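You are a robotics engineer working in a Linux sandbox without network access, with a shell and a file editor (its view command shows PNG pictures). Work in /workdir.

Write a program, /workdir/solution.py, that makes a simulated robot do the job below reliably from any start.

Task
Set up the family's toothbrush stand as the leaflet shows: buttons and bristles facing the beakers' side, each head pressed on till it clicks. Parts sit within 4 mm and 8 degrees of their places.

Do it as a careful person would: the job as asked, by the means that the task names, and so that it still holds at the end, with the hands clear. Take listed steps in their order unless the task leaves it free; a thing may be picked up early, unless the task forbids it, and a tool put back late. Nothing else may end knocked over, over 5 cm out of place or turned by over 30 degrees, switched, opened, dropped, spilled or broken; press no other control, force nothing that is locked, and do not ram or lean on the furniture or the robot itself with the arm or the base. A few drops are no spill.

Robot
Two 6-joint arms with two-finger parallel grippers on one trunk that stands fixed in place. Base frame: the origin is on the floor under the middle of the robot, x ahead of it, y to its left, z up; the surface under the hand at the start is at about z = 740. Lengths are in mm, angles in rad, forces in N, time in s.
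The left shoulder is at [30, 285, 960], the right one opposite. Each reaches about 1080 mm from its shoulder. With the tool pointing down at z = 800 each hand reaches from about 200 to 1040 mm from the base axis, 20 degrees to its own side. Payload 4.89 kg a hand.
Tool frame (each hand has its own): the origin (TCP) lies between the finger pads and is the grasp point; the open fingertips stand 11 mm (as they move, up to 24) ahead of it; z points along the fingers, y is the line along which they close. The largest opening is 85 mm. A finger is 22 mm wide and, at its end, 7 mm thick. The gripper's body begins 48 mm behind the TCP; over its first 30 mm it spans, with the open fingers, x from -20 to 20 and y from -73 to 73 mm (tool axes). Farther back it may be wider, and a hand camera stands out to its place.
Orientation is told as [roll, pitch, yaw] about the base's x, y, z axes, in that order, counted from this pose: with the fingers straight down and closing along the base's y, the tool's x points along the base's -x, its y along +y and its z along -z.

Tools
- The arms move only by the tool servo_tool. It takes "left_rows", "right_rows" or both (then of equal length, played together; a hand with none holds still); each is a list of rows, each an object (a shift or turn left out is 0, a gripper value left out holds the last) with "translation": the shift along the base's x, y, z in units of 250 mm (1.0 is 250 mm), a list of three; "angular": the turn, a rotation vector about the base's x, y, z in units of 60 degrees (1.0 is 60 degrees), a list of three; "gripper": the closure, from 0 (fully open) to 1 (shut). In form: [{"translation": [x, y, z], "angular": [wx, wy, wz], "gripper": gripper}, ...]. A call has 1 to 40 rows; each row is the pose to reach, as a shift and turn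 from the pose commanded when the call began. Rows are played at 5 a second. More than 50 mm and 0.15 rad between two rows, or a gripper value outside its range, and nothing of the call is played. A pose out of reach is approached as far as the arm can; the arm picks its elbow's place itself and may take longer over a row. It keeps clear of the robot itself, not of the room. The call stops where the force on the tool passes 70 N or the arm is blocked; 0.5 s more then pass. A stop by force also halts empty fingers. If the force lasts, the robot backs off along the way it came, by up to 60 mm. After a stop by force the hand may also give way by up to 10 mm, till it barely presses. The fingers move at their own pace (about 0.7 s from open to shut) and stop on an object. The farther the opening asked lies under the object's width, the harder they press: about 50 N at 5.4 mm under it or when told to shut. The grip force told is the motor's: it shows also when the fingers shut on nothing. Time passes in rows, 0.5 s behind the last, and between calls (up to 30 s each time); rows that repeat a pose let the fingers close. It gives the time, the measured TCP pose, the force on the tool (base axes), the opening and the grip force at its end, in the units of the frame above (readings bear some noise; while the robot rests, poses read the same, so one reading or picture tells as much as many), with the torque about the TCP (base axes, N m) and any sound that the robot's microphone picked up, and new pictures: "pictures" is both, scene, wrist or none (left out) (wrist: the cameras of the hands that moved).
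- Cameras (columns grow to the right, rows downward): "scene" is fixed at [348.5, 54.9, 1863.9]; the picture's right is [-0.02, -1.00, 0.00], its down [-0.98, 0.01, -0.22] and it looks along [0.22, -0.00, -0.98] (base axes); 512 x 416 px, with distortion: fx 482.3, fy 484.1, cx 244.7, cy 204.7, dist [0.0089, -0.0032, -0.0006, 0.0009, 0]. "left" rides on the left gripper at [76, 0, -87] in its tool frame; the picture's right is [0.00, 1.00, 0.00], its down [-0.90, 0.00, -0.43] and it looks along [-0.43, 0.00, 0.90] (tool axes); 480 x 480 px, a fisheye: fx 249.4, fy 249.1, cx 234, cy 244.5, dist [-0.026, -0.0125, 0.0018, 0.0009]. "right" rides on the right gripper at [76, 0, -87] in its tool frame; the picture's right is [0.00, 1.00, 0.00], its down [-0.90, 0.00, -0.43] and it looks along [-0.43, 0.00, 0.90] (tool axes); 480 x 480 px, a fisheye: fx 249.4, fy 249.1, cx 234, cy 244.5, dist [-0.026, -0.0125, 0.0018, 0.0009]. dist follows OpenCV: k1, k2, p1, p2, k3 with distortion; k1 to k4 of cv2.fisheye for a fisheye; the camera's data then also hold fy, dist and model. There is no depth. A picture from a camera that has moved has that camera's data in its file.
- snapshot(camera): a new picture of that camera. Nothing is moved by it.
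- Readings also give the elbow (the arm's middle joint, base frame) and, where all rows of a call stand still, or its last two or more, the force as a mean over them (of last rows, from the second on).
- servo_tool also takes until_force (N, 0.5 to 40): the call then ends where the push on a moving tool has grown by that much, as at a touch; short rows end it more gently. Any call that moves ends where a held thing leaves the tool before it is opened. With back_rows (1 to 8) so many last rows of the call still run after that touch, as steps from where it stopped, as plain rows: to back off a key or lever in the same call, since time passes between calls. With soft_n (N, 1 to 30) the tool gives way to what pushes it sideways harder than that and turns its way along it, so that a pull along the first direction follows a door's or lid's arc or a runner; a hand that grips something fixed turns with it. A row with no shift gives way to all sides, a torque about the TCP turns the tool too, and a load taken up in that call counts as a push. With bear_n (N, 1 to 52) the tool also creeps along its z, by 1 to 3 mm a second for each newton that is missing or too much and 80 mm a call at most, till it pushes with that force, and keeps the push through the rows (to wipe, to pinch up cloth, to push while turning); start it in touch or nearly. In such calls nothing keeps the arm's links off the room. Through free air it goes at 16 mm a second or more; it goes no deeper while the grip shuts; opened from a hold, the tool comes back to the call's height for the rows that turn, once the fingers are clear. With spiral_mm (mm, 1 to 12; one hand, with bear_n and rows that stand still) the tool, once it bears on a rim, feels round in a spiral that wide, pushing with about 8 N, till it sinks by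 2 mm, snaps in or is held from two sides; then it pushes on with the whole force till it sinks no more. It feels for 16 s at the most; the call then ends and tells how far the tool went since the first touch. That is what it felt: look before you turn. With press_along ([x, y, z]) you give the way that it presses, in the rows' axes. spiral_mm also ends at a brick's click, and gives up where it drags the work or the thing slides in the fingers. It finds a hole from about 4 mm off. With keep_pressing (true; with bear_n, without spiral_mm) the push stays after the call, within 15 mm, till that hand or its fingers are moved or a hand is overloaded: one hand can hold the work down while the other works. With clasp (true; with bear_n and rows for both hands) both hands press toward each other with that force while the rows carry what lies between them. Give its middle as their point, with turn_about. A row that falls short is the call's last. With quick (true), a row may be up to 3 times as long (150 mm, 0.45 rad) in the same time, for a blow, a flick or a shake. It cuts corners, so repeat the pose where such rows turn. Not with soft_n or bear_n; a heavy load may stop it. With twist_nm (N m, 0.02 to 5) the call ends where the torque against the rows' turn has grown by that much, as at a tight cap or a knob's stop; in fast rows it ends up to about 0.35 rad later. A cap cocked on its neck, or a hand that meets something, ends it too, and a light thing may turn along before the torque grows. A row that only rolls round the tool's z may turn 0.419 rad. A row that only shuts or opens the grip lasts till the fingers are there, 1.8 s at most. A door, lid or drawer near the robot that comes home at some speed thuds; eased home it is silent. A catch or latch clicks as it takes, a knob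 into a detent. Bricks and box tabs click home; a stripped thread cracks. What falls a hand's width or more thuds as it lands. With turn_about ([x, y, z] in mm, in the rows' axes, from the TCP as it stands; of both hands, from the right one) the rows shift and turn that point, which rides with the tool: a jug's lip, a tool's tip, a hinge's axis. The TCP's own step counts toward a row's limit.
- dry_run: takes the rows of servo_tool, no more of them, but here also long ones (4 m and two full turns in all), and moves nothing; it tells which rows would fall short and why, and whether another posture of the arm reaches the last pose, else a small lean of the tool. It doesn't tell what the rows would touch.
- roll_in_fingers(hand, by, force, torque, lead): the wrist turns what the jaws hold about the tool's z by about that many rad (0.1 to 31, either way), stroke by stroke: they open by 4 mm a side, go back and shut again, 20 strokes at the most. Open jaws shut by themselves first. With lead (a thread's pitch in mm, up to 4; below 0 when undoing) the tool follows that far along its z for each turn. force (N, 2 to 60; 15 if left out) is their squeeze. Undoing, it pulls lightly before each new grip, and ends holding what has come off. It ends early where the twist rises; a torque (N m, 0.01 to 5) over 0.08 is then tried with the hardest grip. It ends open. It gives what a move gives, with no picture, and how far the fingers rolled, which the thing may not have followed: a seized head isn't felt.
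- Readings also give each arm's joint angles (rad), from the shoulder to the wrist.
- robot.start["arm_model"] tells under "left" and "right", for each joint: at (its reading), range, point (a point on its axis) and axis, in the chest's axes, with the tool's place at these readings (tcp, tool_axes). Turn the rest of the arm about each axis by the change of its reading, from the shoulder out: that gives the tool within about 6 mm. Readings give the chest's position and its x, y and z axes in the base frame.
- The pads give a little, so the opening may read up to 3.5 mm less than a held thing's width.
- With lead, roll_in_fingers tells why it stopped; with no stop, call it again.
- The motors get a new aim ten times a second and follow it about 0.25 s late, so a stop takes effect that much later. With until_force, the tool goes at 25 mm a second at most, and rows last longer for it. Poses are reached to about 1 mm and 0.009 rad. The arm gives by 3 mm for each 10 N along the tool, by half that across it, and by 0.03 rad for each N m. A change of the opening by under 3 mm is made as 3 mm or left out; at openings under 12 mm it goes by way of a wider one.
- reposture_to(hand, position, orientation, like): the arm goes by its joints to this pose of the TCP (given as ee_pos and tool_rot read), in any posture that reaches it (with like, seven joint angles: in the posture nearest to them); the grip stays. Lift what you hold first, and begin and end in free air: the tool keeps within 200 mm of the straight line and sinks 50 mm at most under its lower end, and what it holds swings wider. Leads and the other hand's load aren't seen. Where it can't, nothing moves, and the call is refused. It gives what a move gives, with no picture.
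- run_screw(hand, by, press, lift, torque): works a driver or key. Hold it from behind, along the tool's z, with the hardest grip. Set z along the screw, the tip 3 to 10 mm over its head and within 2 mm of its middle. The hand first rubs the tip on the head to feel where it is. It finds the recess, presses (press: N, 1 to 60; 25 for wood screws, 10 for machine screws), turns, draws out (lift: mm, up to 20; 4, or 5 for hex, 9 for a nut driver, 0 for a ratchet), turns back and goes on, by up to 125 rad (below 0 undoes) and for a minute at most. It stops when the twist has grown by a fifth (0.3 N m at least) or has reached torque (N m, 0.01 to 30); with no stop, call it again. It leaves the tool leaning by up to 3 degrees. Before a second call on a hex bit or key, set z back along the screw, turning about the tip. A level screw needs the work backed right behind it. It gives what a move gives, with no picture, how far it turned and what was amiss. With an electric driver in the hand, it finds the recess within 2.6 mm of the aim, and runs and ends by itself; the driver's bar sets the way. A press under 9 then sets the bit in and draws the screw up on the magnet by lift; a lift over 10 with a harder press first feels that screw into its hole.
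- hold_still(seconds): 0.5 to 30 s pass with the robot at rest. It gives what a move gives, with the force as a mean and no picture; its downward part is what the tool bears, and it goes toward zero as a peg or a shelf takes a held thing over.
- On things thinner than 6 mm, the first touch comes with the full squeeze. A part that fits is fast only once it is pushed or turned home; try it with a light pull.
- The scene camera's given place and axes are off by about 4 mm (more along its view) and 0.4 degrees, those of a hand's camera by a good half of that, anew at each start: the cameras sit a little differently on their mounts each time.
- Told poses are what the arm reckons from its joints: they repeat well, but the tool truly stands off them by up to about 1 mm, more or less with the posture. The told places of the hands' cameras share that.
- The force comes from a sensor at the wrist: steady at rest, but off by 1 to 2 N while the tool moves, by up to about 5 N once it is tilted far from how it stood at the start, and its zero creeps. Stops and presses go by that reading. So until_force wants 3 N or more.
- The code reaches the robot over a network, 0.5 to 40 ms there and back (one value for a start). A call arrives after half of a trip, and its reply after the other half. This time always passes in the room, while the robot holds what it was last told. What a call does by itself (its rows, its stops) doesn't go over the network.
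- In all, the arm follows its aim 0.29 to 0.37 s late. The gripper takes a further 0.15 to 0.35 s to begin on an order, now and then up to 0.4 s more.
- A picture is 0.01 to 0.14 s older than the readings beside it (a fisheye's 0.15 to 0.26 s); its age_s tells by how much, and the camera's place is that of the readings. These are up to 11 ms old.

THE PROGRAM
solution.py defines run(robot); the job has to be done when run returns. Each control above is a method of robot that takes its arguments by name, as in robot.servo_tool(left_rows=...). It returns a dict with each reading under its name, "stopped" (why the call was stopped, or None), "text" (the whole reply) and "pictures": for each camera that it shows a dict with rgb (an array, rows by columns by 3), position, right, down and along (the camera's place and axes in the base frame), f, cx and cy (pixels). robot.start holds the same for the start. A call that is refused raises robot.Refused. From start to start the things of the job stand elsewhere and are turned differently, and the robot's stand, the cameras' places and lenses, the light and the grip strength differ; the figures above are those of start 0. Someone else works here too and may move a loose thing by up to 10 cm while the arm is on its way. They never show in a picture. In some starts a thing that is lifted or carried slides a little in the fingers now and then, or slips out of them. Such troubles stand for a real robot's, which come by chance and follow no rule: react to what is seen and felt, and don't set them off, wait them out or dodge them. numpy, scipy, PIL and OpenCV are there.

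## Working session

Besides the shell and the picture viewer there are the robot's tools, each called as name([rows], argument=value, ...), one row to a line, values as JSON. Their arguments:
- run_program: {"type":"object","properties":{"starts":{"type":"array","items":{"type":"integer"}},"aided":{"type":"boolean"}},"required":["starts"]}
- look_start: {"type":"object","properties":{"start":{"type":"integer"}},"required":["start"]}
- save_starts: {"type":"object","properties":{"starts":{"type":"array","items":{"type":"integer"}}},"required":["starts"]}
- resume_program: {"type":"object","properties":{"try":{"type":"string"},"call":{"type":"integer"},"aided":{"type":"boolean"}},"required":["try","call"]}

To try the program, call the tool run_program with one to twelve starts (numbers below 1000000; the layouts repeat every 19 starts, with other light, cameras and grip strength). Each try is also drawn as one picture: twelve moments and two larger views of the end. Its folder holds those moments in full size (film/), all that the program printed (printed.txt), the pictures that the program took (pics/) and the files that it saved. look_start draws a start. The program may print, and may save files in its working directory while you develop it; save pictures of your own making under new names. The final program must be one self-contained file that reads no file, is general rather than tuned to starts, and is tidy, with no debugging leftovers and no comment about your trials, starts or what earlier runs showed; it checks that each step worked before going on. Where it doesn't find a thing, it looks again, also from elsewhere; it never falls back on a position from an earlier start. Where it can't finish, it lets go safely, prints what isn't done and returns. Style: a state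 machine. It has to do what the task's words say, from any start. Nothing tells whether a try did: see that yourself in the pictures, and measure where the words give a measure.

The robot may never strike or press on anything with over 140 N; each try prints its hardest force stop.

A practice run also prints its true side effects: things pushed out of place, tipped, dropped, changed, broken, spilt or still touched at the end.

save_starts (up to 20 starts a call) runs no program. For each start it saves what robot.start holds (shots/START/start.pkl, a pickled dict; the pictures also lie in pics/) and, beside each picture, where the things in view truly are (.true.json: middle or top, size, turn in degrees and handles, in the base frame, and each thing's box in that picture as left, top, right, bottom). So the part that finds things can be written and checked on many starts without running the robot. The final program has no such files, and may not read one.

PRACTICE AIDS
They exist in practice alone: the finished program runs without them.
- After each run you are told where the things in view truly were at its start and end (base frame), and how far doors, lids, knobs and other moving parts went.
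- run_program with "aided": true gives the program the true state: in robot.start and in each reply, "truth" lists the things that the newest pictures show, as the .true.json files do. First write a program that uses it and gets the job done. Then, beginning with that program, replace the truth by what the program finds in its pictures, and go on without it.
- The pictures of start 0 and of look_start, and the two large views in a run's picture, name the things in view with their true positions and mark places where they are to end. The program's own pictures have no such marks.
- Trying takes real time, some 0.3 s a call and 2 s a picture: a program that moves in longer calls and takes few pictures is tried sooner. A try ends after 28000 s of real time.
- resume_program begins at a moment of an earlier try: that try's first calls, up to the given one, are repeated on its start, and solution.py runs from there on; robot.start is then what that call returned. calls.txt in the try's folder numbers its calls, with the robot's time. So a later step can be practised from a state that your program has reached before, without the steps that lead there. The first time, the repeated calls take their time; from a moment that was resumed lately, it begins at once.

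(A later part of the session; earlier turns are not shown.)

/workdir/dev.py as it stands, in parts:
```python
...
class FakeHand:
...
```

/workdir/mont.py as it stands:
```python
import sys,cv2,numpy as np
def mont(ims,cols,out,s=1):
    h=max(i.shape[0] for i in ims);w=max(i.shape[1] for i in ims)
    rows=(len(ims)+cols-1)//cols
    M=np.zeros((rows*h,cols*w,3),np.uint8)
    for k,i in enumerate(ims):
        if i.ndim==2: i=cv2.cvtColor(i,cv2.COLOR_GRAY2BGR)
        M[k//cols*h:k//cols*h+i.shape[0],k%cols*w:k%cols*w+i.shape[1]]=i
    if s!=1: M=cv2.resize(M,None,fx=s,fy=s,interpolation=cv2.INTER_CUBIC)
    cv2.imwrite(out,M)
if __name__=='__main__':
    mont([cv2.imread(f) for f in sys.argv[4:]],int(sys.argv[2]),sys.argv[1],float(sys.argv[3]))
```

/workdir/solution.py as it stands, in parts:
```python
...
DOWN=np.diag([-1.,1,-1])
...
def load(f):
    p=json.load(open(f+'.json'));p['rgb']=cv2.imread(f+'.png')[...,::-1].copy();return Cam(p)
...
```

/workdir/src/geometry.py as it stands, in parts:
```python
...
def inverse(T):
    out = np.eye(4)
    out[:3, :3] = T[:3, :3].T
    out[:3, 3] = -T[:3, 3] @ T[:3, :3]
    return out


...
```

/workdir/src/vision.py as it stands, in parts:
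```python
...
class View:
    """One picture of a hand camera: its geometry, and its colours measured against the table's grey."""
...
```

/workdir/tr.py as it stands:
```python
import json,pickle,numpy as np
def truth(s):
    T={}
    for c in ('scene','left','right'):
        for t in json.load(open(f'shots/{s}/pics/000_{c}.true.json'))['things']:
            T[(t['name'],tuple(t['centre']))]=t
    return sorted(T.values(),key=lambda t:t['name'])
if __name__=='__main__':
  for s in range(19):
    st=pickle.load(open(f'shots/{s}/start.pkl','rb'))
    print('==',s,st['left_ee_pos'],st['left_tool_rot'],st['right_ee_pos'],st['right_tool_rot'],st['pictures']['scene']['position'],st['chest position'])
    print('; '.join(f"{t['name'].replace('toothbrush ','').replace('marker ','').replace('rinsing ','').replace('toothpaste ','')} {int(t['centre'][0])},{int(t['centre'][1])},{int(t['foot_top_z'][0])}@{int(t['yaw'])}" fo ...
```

View /workdir/v/a.png

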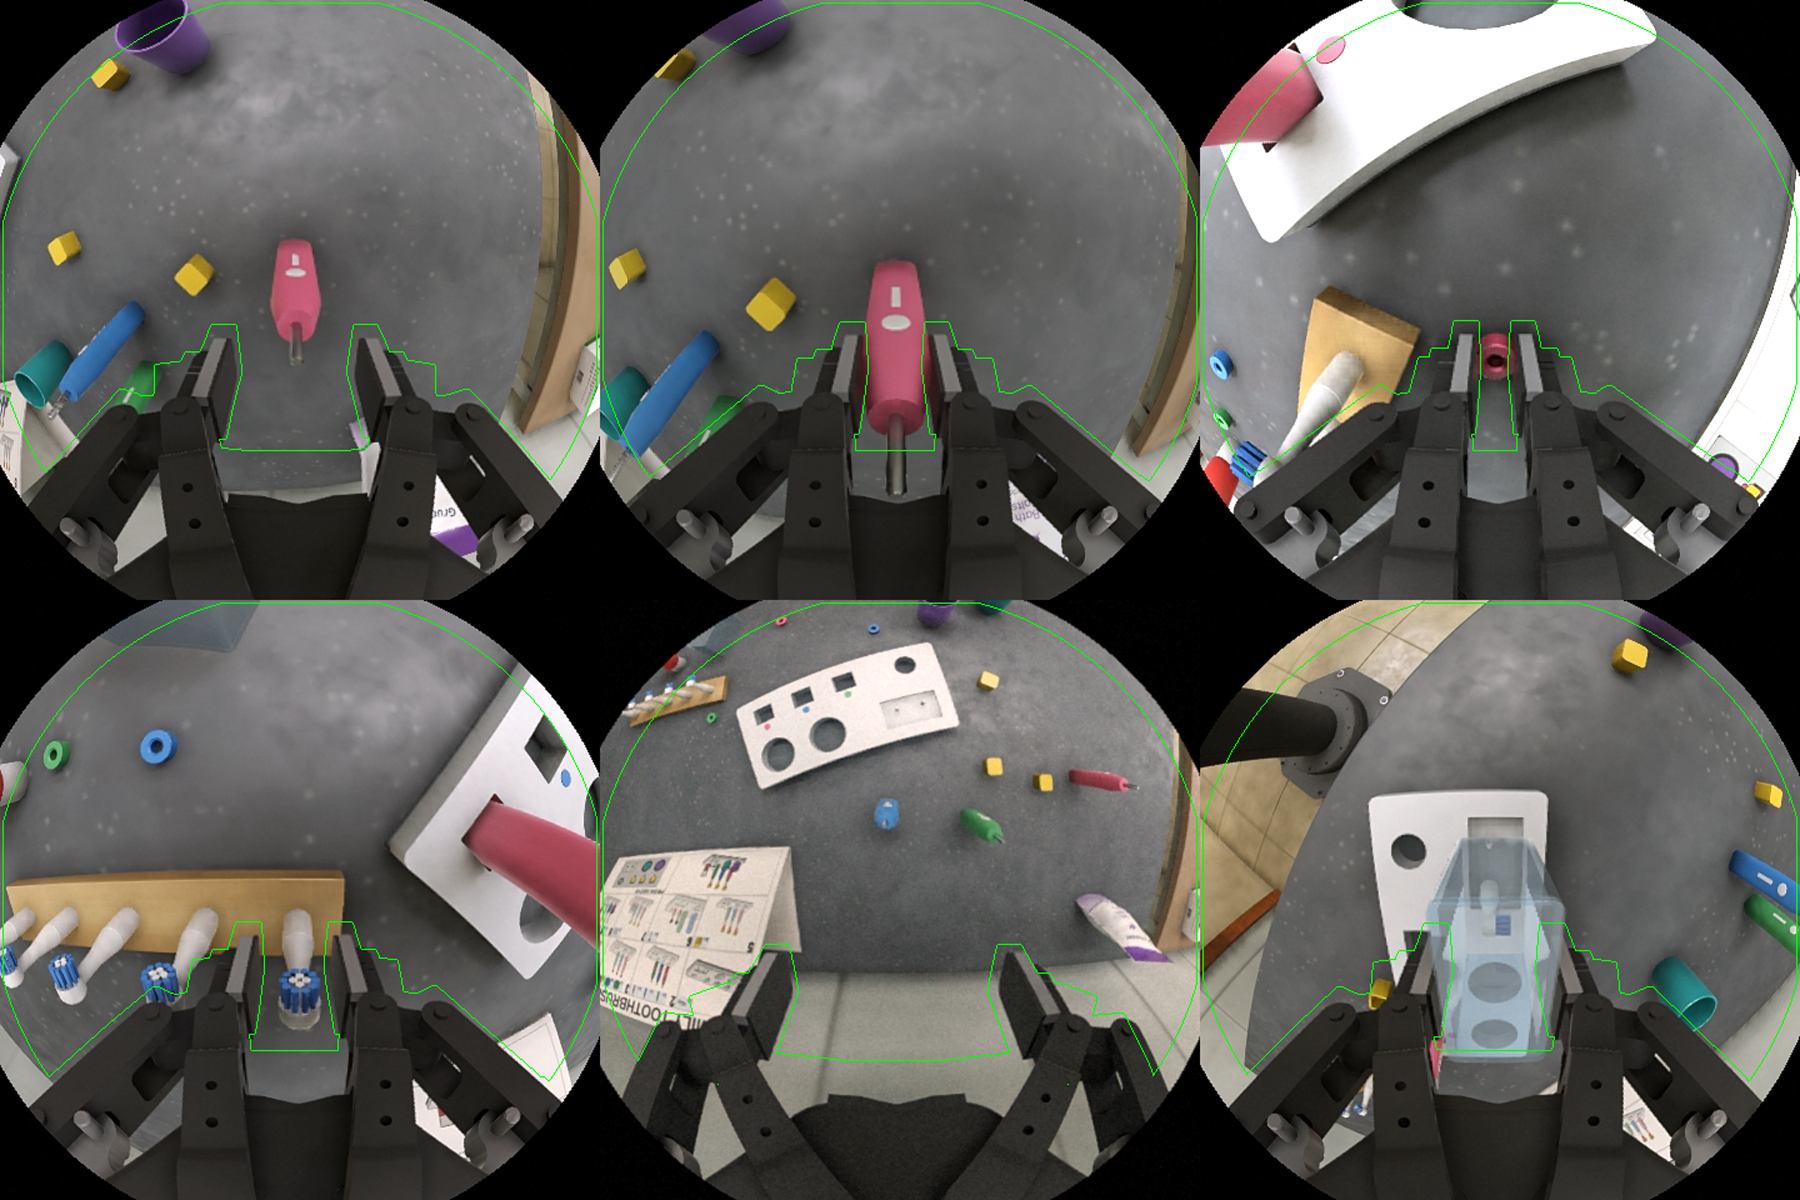

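```bash
cd /workdir && sed -n '/^def run/,$p' runs/006_start0/solution.py | head -30; head -c 2500 runs/006_start0/printed.txt; cat > x1.py <<'EOF'
from dev import *
D=[]
for s in range(0,19):
    st=pickle.load(open(f'shots/{s}/start.pkl','rb'))
    for h in ('left','right'):
        v=View(st['pictures'][h],FakeHand());T=np.eye(4);T[:3,:3]=Rotation.from_euler('xyz',st[h+'_tool_rot']).as_matrix();T=T@DOWN;T[:3,3]=st[h+'_ee_pos']
        d=inverse(T)@v.tool;D.append(np.r_[d[:3,3],Rotation.from_matrix(d[:3,:3]).as_rotvec()/DEG,Rotation.from_matrix((v.tool@DOWN)[:3,:3]).as_rotvec()/DEG])
D=np.array(D);print(D.mean(0).round(3),D.std(0).round(3));print(D[:8])
EOF
python x1.py
```

```text
def run(robot):
    np.set_printoptions(precision=2,suppress=True,linewidth=200)
    L=Arm(robot,'left');rng=np.random.default_rng(0)
    L.go([680,100,1000],hold=3)
    cmd=L.p.copy()
    def mv(ds,tag,**kw):
        nonlocal cmd
        o=robot.servo_tool(left_rows=[dict(translation=list(np.array(d)/250)) for d in ds],**kw);L.take(o)
        cmd=cmd+ds[-1]
        print(tag,np.array(ds[-1]),'err',L.p-cmd,np.array(o['left_tool_rot'])*1000,o['t'])
    for k in range(10): mv([[.25,0,0]]*2,'x')
    for k in range(10): mv([[-.25,0,0]]*2,'x')
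    for k in range(6): mv([[0,.25,0]]*2,'y')
    for k in range(6):
        d=np.r_[rng.uniform(-.5,.5,2),0];mv([d+[0,0,6],d+[0,0,6],d,d],'zdetour')
    for k in range(6):
        d=np.r_[rng.uniform(-.5,.5,2),0];mv([d+[4,4,4],d+[4,4,4],d,d],'xyzdetour')
    for k in range(6):
        d=rng.uniform(-20,20,3);mv([d,d],'big');mv([[0,0,0]]*3,'  hold')
    for k in range(8): mv([[0,0,-4.]],'down',until_force=5)
x [0.25 0.   0.  ] err [-0.25  0.    0.1 ] [ 0. -2. -2.] 3.0
x [0.25 0.   0.  ] err [-0.5  0.   0. ] [ 0. -2. -2.] 4.1
x [0.25 0.   0.  ] err [-0.75  0.1   0.  ] [ 0. -2. -2.] 5.2
x [0.25 0.   0.  ] err [-1.  0.  0.] [ 0. -2. -2.] 6.2
x [0.25 0.   0.  ] err [-0.05  0.1   0.  ] [ 0.  0. -2.] 7.3
x [0.25 0.   0.  ] err [-0.3  0.   0.1] [ 0. -2. -2.] 8.4
x [0.25 0.   0.  ] err [-0.55  0.    0.  ] [ 0. -2. -2.] 9.5
x [0.25 0.   0.  ] err [-0.8  0.   0. ] [ 0. -2. -2.] 10.6
x [0.25 0.   0.  ] err [-1.05  0.    0.1 ] [ 0. -2. -2.] 11.7
x [0.25 0.   0.  ] err [-0.4  0.   0. ] [ 0.  0. -2.] 12.8
x [-0.25  0.    0.  ] err [-0.15  0.    0.1 ] [ 0. -2. -2.] 13.9
x [-0.25  0.    0.  ] err [-1.1  0.   0. ] [ 0. -2. -2.] 14.9
x [-0.25  0.    0.  ] err [-0.85  0.   -0.1 ] [ 0. -2. -2.] 16.0
x [-0.25  0.    0.  ] err [-0.6  0.   0. ] [ 0. -2. -2.] 17.1
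x [-0.25  0.    0.  ] err [-0.35  0.    0.  ] [ 0. -2. -2.] 18.2
x [-0.25  0.    0.  ] err [-0.1  0.   0. ] [ 0. -2. -2.] 19.3
x [-0.25  0.    0.  ] err [-0.75  0.1   0.3 ] [ 0. -2. -2.] 20.4
x [-0.25  0.    0.  ] err [-0.5  0.1  0.2] [ 0. -2. -2.] 21.5
x [-0.25  0.    0.  ] err [-0.25  0.1   0.3 ] [ 0. -2. -2.] 22.6
x [-0.25  0.    0.  ] err [0.  0.1 0.3] [ 0. -2. -2.] 23.6
y [0.   0.25 0.  ] err [ 0.   -0.15  0.3 ] [ 0. -2. -2.] 24.7
y [0.   0.25 0.  ] err [ 0.  -0.4  0.3] [ 0. -2. -2.] 25.8
y [0.   0.25 0.  ] err [0.1  0.45 0.  ] [ 0. -2. -2.] 26.9
y [0.   0.25 0.  ] err [0.  0.1 0. ] [ 0. -2. -2.] 28.0
y [0.   0.25 0.  ] err [ 0.   -0.05  0.  ] [ 0. -2. -2.] 29.1
y [0.   0.25 0.  ] err [ 0.  -0.4  0. ] [ 0. -2. -2.] 30.2
zdetour [ 0.14 -0.23  0.  ] err [-0.14 -0.17  0.  ] [ 0. -2. -2.] 31.6
zdetour [-0.46 -0.48  0.  ] err [-0.58  0.21  0.3 ] [ 0. -2. -2.] 33.1
zdetour [0.31 0.41 0.  ] err [-0.49 -0.2   0.  ] [ 0. -2. -2.] 34.6
zdetour [0.11 0.23 0.  ] err [-0.6  -0.33 -0.2 ] [ 0.  0. -2.] 36.1
zdetour [0.04 0.44 0.  ] err [-0.54  0.14  0.  ] [ 0. -2. -2.] 37.6
zdetour [ 0.32 -0.5   0.  ] err [-0.16 -0.37  0.2 ] [ 0. -2. -2.] 39.1
xyzdetour [ 0.36 -0.47  0.  ] err [-0.71 -0.2   0.3 ] [ 0. -2. -2.] 40.6
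xyzdetour [ 0.23 -0.32  0.  ] err [-0.74  0.02  0.2 ] [ 0. -2. -2.] 42.0
xyzdetour [0.36 0.04 0.  ] err [ 0.19 -0.02  0.2 ] [ 0. -2. -2.] 43.5
xyzdetour [-0.2  -0.08  0.  ] err [-0.21 -0.54  0.5 ] [ 0. -2. -2.] 45.0
xyzdetour [-0.47 -0.38  0.  ] err [ 0.06 -0.36  0.4 ] [ 0. -2. -2.] 46.5
xyzdetour [0.17 0.15 0.  ] err [-0.41 -0.41  0.2 ] [ 0. -2. -2.] 48.0
big [ 4.62 -4.65 19.89] err [-0.12 -0.76  0.01] [ 0. -2. -2.] 49.1
[ 0.08 -0.03  0.02 -0.01  0.01 -0.01 -0.02 -0.02 -0.02] [0.18 0.2  0.14 0.07 0.04 0.05 0.09 0.06 0.05]
[[-0.09  0.06  0.12 -0.05  0.06 -0.03  0.05 -0.06 -0.09]
 [-0.01  0.15 -0.11 -0.08 -0.01  0.07 -0.04 -0.01 -0.07]
 [ 0.14 -0.05 -0.07 -0.02  0.03 -0.02  0.02  0.03  0.02]
 [ 0.31  0.1   0.11  0.04  0.01 -0.04 -0.1   0.01  0.04]
 [ 0.22 -0.02 -0.09  0.03  0.08 -0.02 -0.03  0.08  0.02]
 [ 0.33  0.15  0.02 -0.03  0.13 -0.04 -0.19  0.02  0.04]
 [ 0.23 -0.24 -0.07  0.01  0.02 -0.09 -0.01  0.02 -0.02]
 [ 0.1   0.26 -0.02  0.05  0.06  0.02 -0.34  0.06 -0.02]]
```

```bash
cd /workdir && ls && cat src/geometry.py
```

```text
base.py
col.py
dev.py
fit1.py
h.py
kin.py
lf.py
mont.py
ortho.py
pics
runs
sh.py
shots
solution.py
src
start0
t1.py
t2.py
t3.py
tr.py
v
x1.py
"""Sets up the toothbrush stand as its leaflet shows, with the two hand cameras as the only eyes.

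Lengths are in mm and angles in rad. A pose is a 4 x 4 matrix. A part's frame has its origin in the
middle of its foot, z up and its front (button, bristles, the stand's beaker side) towards -y.
"""
import itertools
from dataclasses import dataclass, field

import cv2
import numpy as np
from scipy.spatial.transform import Rotation

# ---------------------------------------------------------------- poses

TABLE = 740.0
DEG = np.pi / 180
UP = np.array([0.0, 0.0, 1.0])
DOWN = np.diag([-1.0, 1.0, -1.0, 1.0])


def pose(x=0.0, y=0.0, z=0.0, yaw=0.0):
    c, s = np.cos(yaw), np.sin(yaw)
    return np.array([[c, -s, 0, x], [s, c, 0, y], [0, 0, 1, z], [0, 0, 0, 1.0]])


def turn(x=0.0, y=0.0, z=0.0):
    """The pose that turns by this rotation vector."""
    T = np.eye(4)
    T[:3, :3] = Rotation.from_rotvec([x, y, z]).as_matrix()
    return T


def inverse(T):
    out = np.eye(4)
    out[:3, :3] = T[:3, :3].T
    out[:3, 3] = -T[:3, 3] @ T[:3, :3]
    return out


def apply(T, points):
    """Points carried by one pose, or by each of a stack of poses."""
    points = np.asarray(points, float)
    if points.ndim == 1:
        return T[..., :3, :3] @ points + T[..., :3, 3]
    return points @ np.swapaxes(T[..., :3, :3], -1, -2) + T[..., None, :3, 3]


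def shifted(T, by):
    return pose(*by) @ T


def yaw_of(T):
    return np.arctan2(T[1, 0] - T[0, 1], T[0, 0] + T[1, 1])


def tilt_of(T):
    return np.arccos(np.clip(T[2, 2], -1, 1))


def wrap(angle, period=2 * np.pi):
    return (angle + period / 2) % period - period / 2


def norm(v):
    return np.linalg.norm(v, axis=-1)


def unit(v):
    return v / (norm(v)[..., None] + 1e-12)


def ramp(value, zero, one):
    return np.clip((value - zero) / (one - zero), 0, 1)


# ---------------------------------------------------------------- shapes

def outline(half_x, half_y, radius, count=32):
    """Points round a rectangle with rounded corners."""
    angle = (np.arange(count) + 0.5) * 2 * np.pi / count
    way = np.c_[np.cos(angle), np.sin(angle)]
    return np.sign(way) * [half_x - radius, half_y - radius] + way * radius


def loft(*sections, frame=np.eye(4)):
    """The corners of a convex piece; a section is (z, radius) or (z, half x, half y, radius)."""
    rings = [np.c_[outline(*(s[1:] if len(s) == 4 else s[1:] * 3)), np.full(32, s[0])] for s in sections]
    return apply(frame, np.array(rings).reshape(-1, 3)).reshape(len(sections), 32, 3)


def block(half_x, half_y, low, high, radius=0.0, frame=np.eye(4)):
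    """A bounding block with rounded upright edges: its middle's pose and its measures."""
    return frame @ pose(z=(low + high) / 2), np.array([half_x, half_y, (high - low) / 2, radius], float)


def block_distance(blocks, points):
    """How far each point lies outside the nearest block (below 0: inside)."""
    points = np.asarray(points, np.float32)
    nearest = np.full(points.shape[:-1], 1e3, np.float32)
    for T, size in blocks:
        q = np.abs((points - T[:3, 3].astype(np.float32)) @ T[:3, :3].astype(np.float32))
        a, b, c = q[..., 0] - (size[0] - size[3]), q[..., 1] - (size[1] - size[3]), q[..., 2] - size[2]
        side = np.hypot(np.maximum(a, 0), np.maximum(b, 0)) + np.minimum(np.maximum(a, b), 0) - size[3]
        whole = np.hypot(np.maximum(side, 0), np.maximum(c, 0)) + np.minimum(np.maximum(side, c), 0)
        nearest = np.minimum(nearest, whole)
    return nearest


def hidden_by(blocks, eye, points, margin=0.0):
    """Which points have one of the blocks between them and the eye."""
    hidden = np.zeros(points.shape[:-1], bool)
    for T, size in blocks:
        start = (eye - T[:3, 3]) @ T[:3, :3]
        way = (points - eye) @ T[:3, :3] + 1e-9
        half = size[:3] + [margin, margin, 0]
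        first, second = (-half - start) / way, (half - start) / way
        enter, leave = np.minimum(first, second).max(-1), np.maximum(first, second).min(-1)
        hidden |= (enter < leave) & (enter < 0.998) & (leave > 0)
    return hidden


@dataclass
class Shape:
    """What a kind of thing looks like (convex pieces), the room it takes and how it can lie."""
    pieces: list                # (colour, corners); colour None is the thing's own
    blocks: list
    symmetry: int               # equal looks in one turn about z; 0 for round things
    rests: list = field(default_factory=list)   # poses on the table other than upright
    holes: list = field(default_factory=list)   # (x, y, z, half x, half y, radius) in the top

    def __post_init__(self):
        corners = np.vstack([piece.reshape(-1, 3) for _, piece in self.pieces])
        self.height = corners[:, 2].max()
        self.middle = np.array([0, 0, self.height / 2])


HANDLE_LENGTH, HANDLE_SHOULDER = 159.0, 130.0
RING_HEIGHT, HEAD_LENGTH, COVER_HEIGHT = 9.0, 69.0, 27.0
STAND_TOP, HOLE_FLOOR, RECESS_FLOOR, PEG_FOOT, PEG_TOP = 30.0, 8.0, 23.0, 28.0, 41.0
SOCKETS = {"pink": (-105.0, 38.0), "blue": (-45.0, 38.0), "green": (15.0, 38.0)}
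BEAKER_HOLES = {"purple": (-103.0, -30.0), "teal": (-28.0, -30.0)}
TUBE_HOLE, RECESS = (100.0, 38.0), (88.0, -30.0)
PEGS = [(70.0, -25.0), (106.0, -25.0)]
RACK_TOP, RACK_PEGS = 14.0, [-92.0, -46.0, 0.0, 46.0, 92.0]
FACE = pose(z=62) @ turn(x=90 * DEG)            # a head's round face; its z runs along the bristles
LEAFLET_FACE = turn(x=-30 * DEG)


def lying(height, roll=0.0, pitch=90 * DEG):
    return pose(z=height) @ turn(y=pitch) @ pose(yaw=roll)


QUARTERS = np.arange(4) * 90 * DEG
STAND = Shape(
    [("white", loft((0, 145, 68, 6), (STAND_TOP, 145, 68, 6)))],
    [block(145, 68, 0, STAND_TOP, 6)], 1,
    holes=[(x, y, STAND_TOP, 14.5, 12.5, 0.5) for x, y in SOCKETS.values()]
    + [(x, 17, STAND_TOP, 5, 5, 5) for x, _ in SOCKETS.values()]
    + [(x, y, STAND_TOP, 25.5, 25.5, 25.5) for x, y in BEAKER_HOLES.values()]
    + [(*TUBE_HOLE, STAND_TOP, 14.5, 14.5, 14.5), (*RECESS, STAND_TOP, 38, 21, 0.5)])
RACK = Shape([("wood", loft((0, 115, 18, 1), (RACK_TOP, 115, 18, 1)))], [block(115, 18, 0, RACK_TOP)], 2)
HANDLE = Shape(
    [(None, loft((0, 12.5, 10.5, 6), (4, 14, 12, 7), (100, 14, 12, 7), (HANDLE_SHOULDER, 9, 9, 9)))],
    [block(14, 12, 0, 112, 7), block(12, 11, 112, HANDLE_SHOULDER, 9), block(3, 3, HANDLE_SHOULDER, HANDLE_LENGTH, 3)],
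    2, [lying(14 - 2 * (k % 2), roll) for k, roll in enumerate(QUARTERS[:2])])
RING = Shape([(None, loft((0, 8), (RING_HEIGHT, 8)))], [block(8, 8, 0, RING_HEIGHT, 8)], 0, [lying(8)])
HEAD = Shape(
    [("pale", loft((0, 6.75), (22, 6.75), (34, 3.75))), ("pale", loft((34, 3.75), (56, 3.75))),
     ("pale", loft((-4, 7), (4, 7), frame=FACE)), ("bristle", loft((4, 6.5), (13, 6.5), frame=FACE))],
    [block(7, 7, 0, 32, 7), block(4, 4, 32, 56, 4), block(7, 7, -4, 13, 7, FACE)],
    1, [lying(7, roll) for roll in QUARTERS[:3]])
COVER = Shape([("yellow", loft((0, 10.5, 12, 3), (25.5, 10.5, 12, 3), (COVER_HEIGHT, 9.5, 11, 2)))],
              [block(10.5, 12, 0, COVER_HEIGHT, 2)], 2, [lying(10.5), lying(12, 90 * DEG)])
HOOD = Shape([("glass", loft((0, 37, 20, 3), (78, 37, 20, 3)))], [block(37, 20, 0, 78, 2)], 2,
             [lying(37), lying(20, 90 * DEG)])
BEAKER = Shape([(None, loft((0, 23), (80, 27)))], [block(25, 25, 0, 40, 25), block(27, 27, 40, 80, 27)], 0,
               [lying(23, pitch=87 * DEG)])
TUBE = Shape(
    [("red", loft((24, 16), (78, 20, 9.5, 9.5))), ("pale", loft((78, 20, 9.5, 9.5), (132, 24, 1, 1))),
     ("pale", loft((0, 13), (22, 13)))],
    [block(14, 14, 0, 22, 14), block(20, 16, 22, 78, 14), block(23, 10, 78, 110, 6), block(24, 5, 110, 132, 2)],
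    2, [lying(17, 90 * DEG, 97 * DEG)])


@dataclass(eq=False)
class Thing:
    name: str
    shape: Shape
    colour: str = None
    local: np.ndarray = None    # its pose on its base, None while it is not found
    base: "Thing" = None        # what it stands in; None for the table

    @property
    def pose(self):
        return self.local if self.base is None else self.base.pose @ self.local

    def put(self, T, base=None):
        self.base = base
        self.local = T if base is None or T is None else inverse(base.pose) @ T

    @property
    def pieces(self):
        return [(colour or self.colour, corners) for colour, corners in self.shape.pieces]

    def blocks(self, T=None):
        T = self.pose if T is None else T
        return [(T @ frame, size) for frame, size in self.shape.blocks]


# ---------------------------------------------------------------- the gripper

CAMERA_MOUNT = np.array([[0, -0.9026, -0.4305, 76.2], [1, 0, 0, 0], [0, -0.4305, 0.9026, -87.3], [0, 0, 0, 1.0]])
FULL_GAP = 85.0


def fingertip(gap):
    """How far the fingertips stand ahead of the TCP."""
    return np.sqrt(57.5 ** 2 - (gap / 2 - 5.7) ** 2) - 33.3


def finger_links(gap):
    """One finger as bars in the tool's y-z plane: (from, to, half thickness, half width)."""
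    inner, tip = gap / 2, fingertip(gap)
    joint = np.array([inner + 7.5, tip - 44.2])
    heel = joint + [18, -6.5]
    swing = np.arctan2(37, 44) - np.arctan2(joint[0] - 13.2, joint[1] + 77.5)
    knuckle = np.array([30.6, -83.5]) + pose(yaw=swing)[:2, :2] @ [31.5, -4.1]
    return [((inner + 3.75, tip - 3.75), (inner + 3.75, tip - 33.75), 3.75, 11),
            ((inner + 9.5, tip - 22), joint + [1.5, 0], 4.5, 9),
            (joint, heel, 5.5, 9), (heel, knuckle, 6, 11), (knuckle, (30.6, -83.5), 6.5, 11),
            (joint, (13.2, -77.5), 6, 20)]


def hand_bars(gap):
    """Both fingers and the palm."""
    bars = [((side * a[0], a[1]), (side * b[0], b[1]), thick, wide)
            for a, b, thick, wide in finger_links(gap) for side in (1, -1)]
    return bars + [((-22, -58), (22, -58), 10, 20), ((-30, -74), (30, -74), 12, 24)]
```

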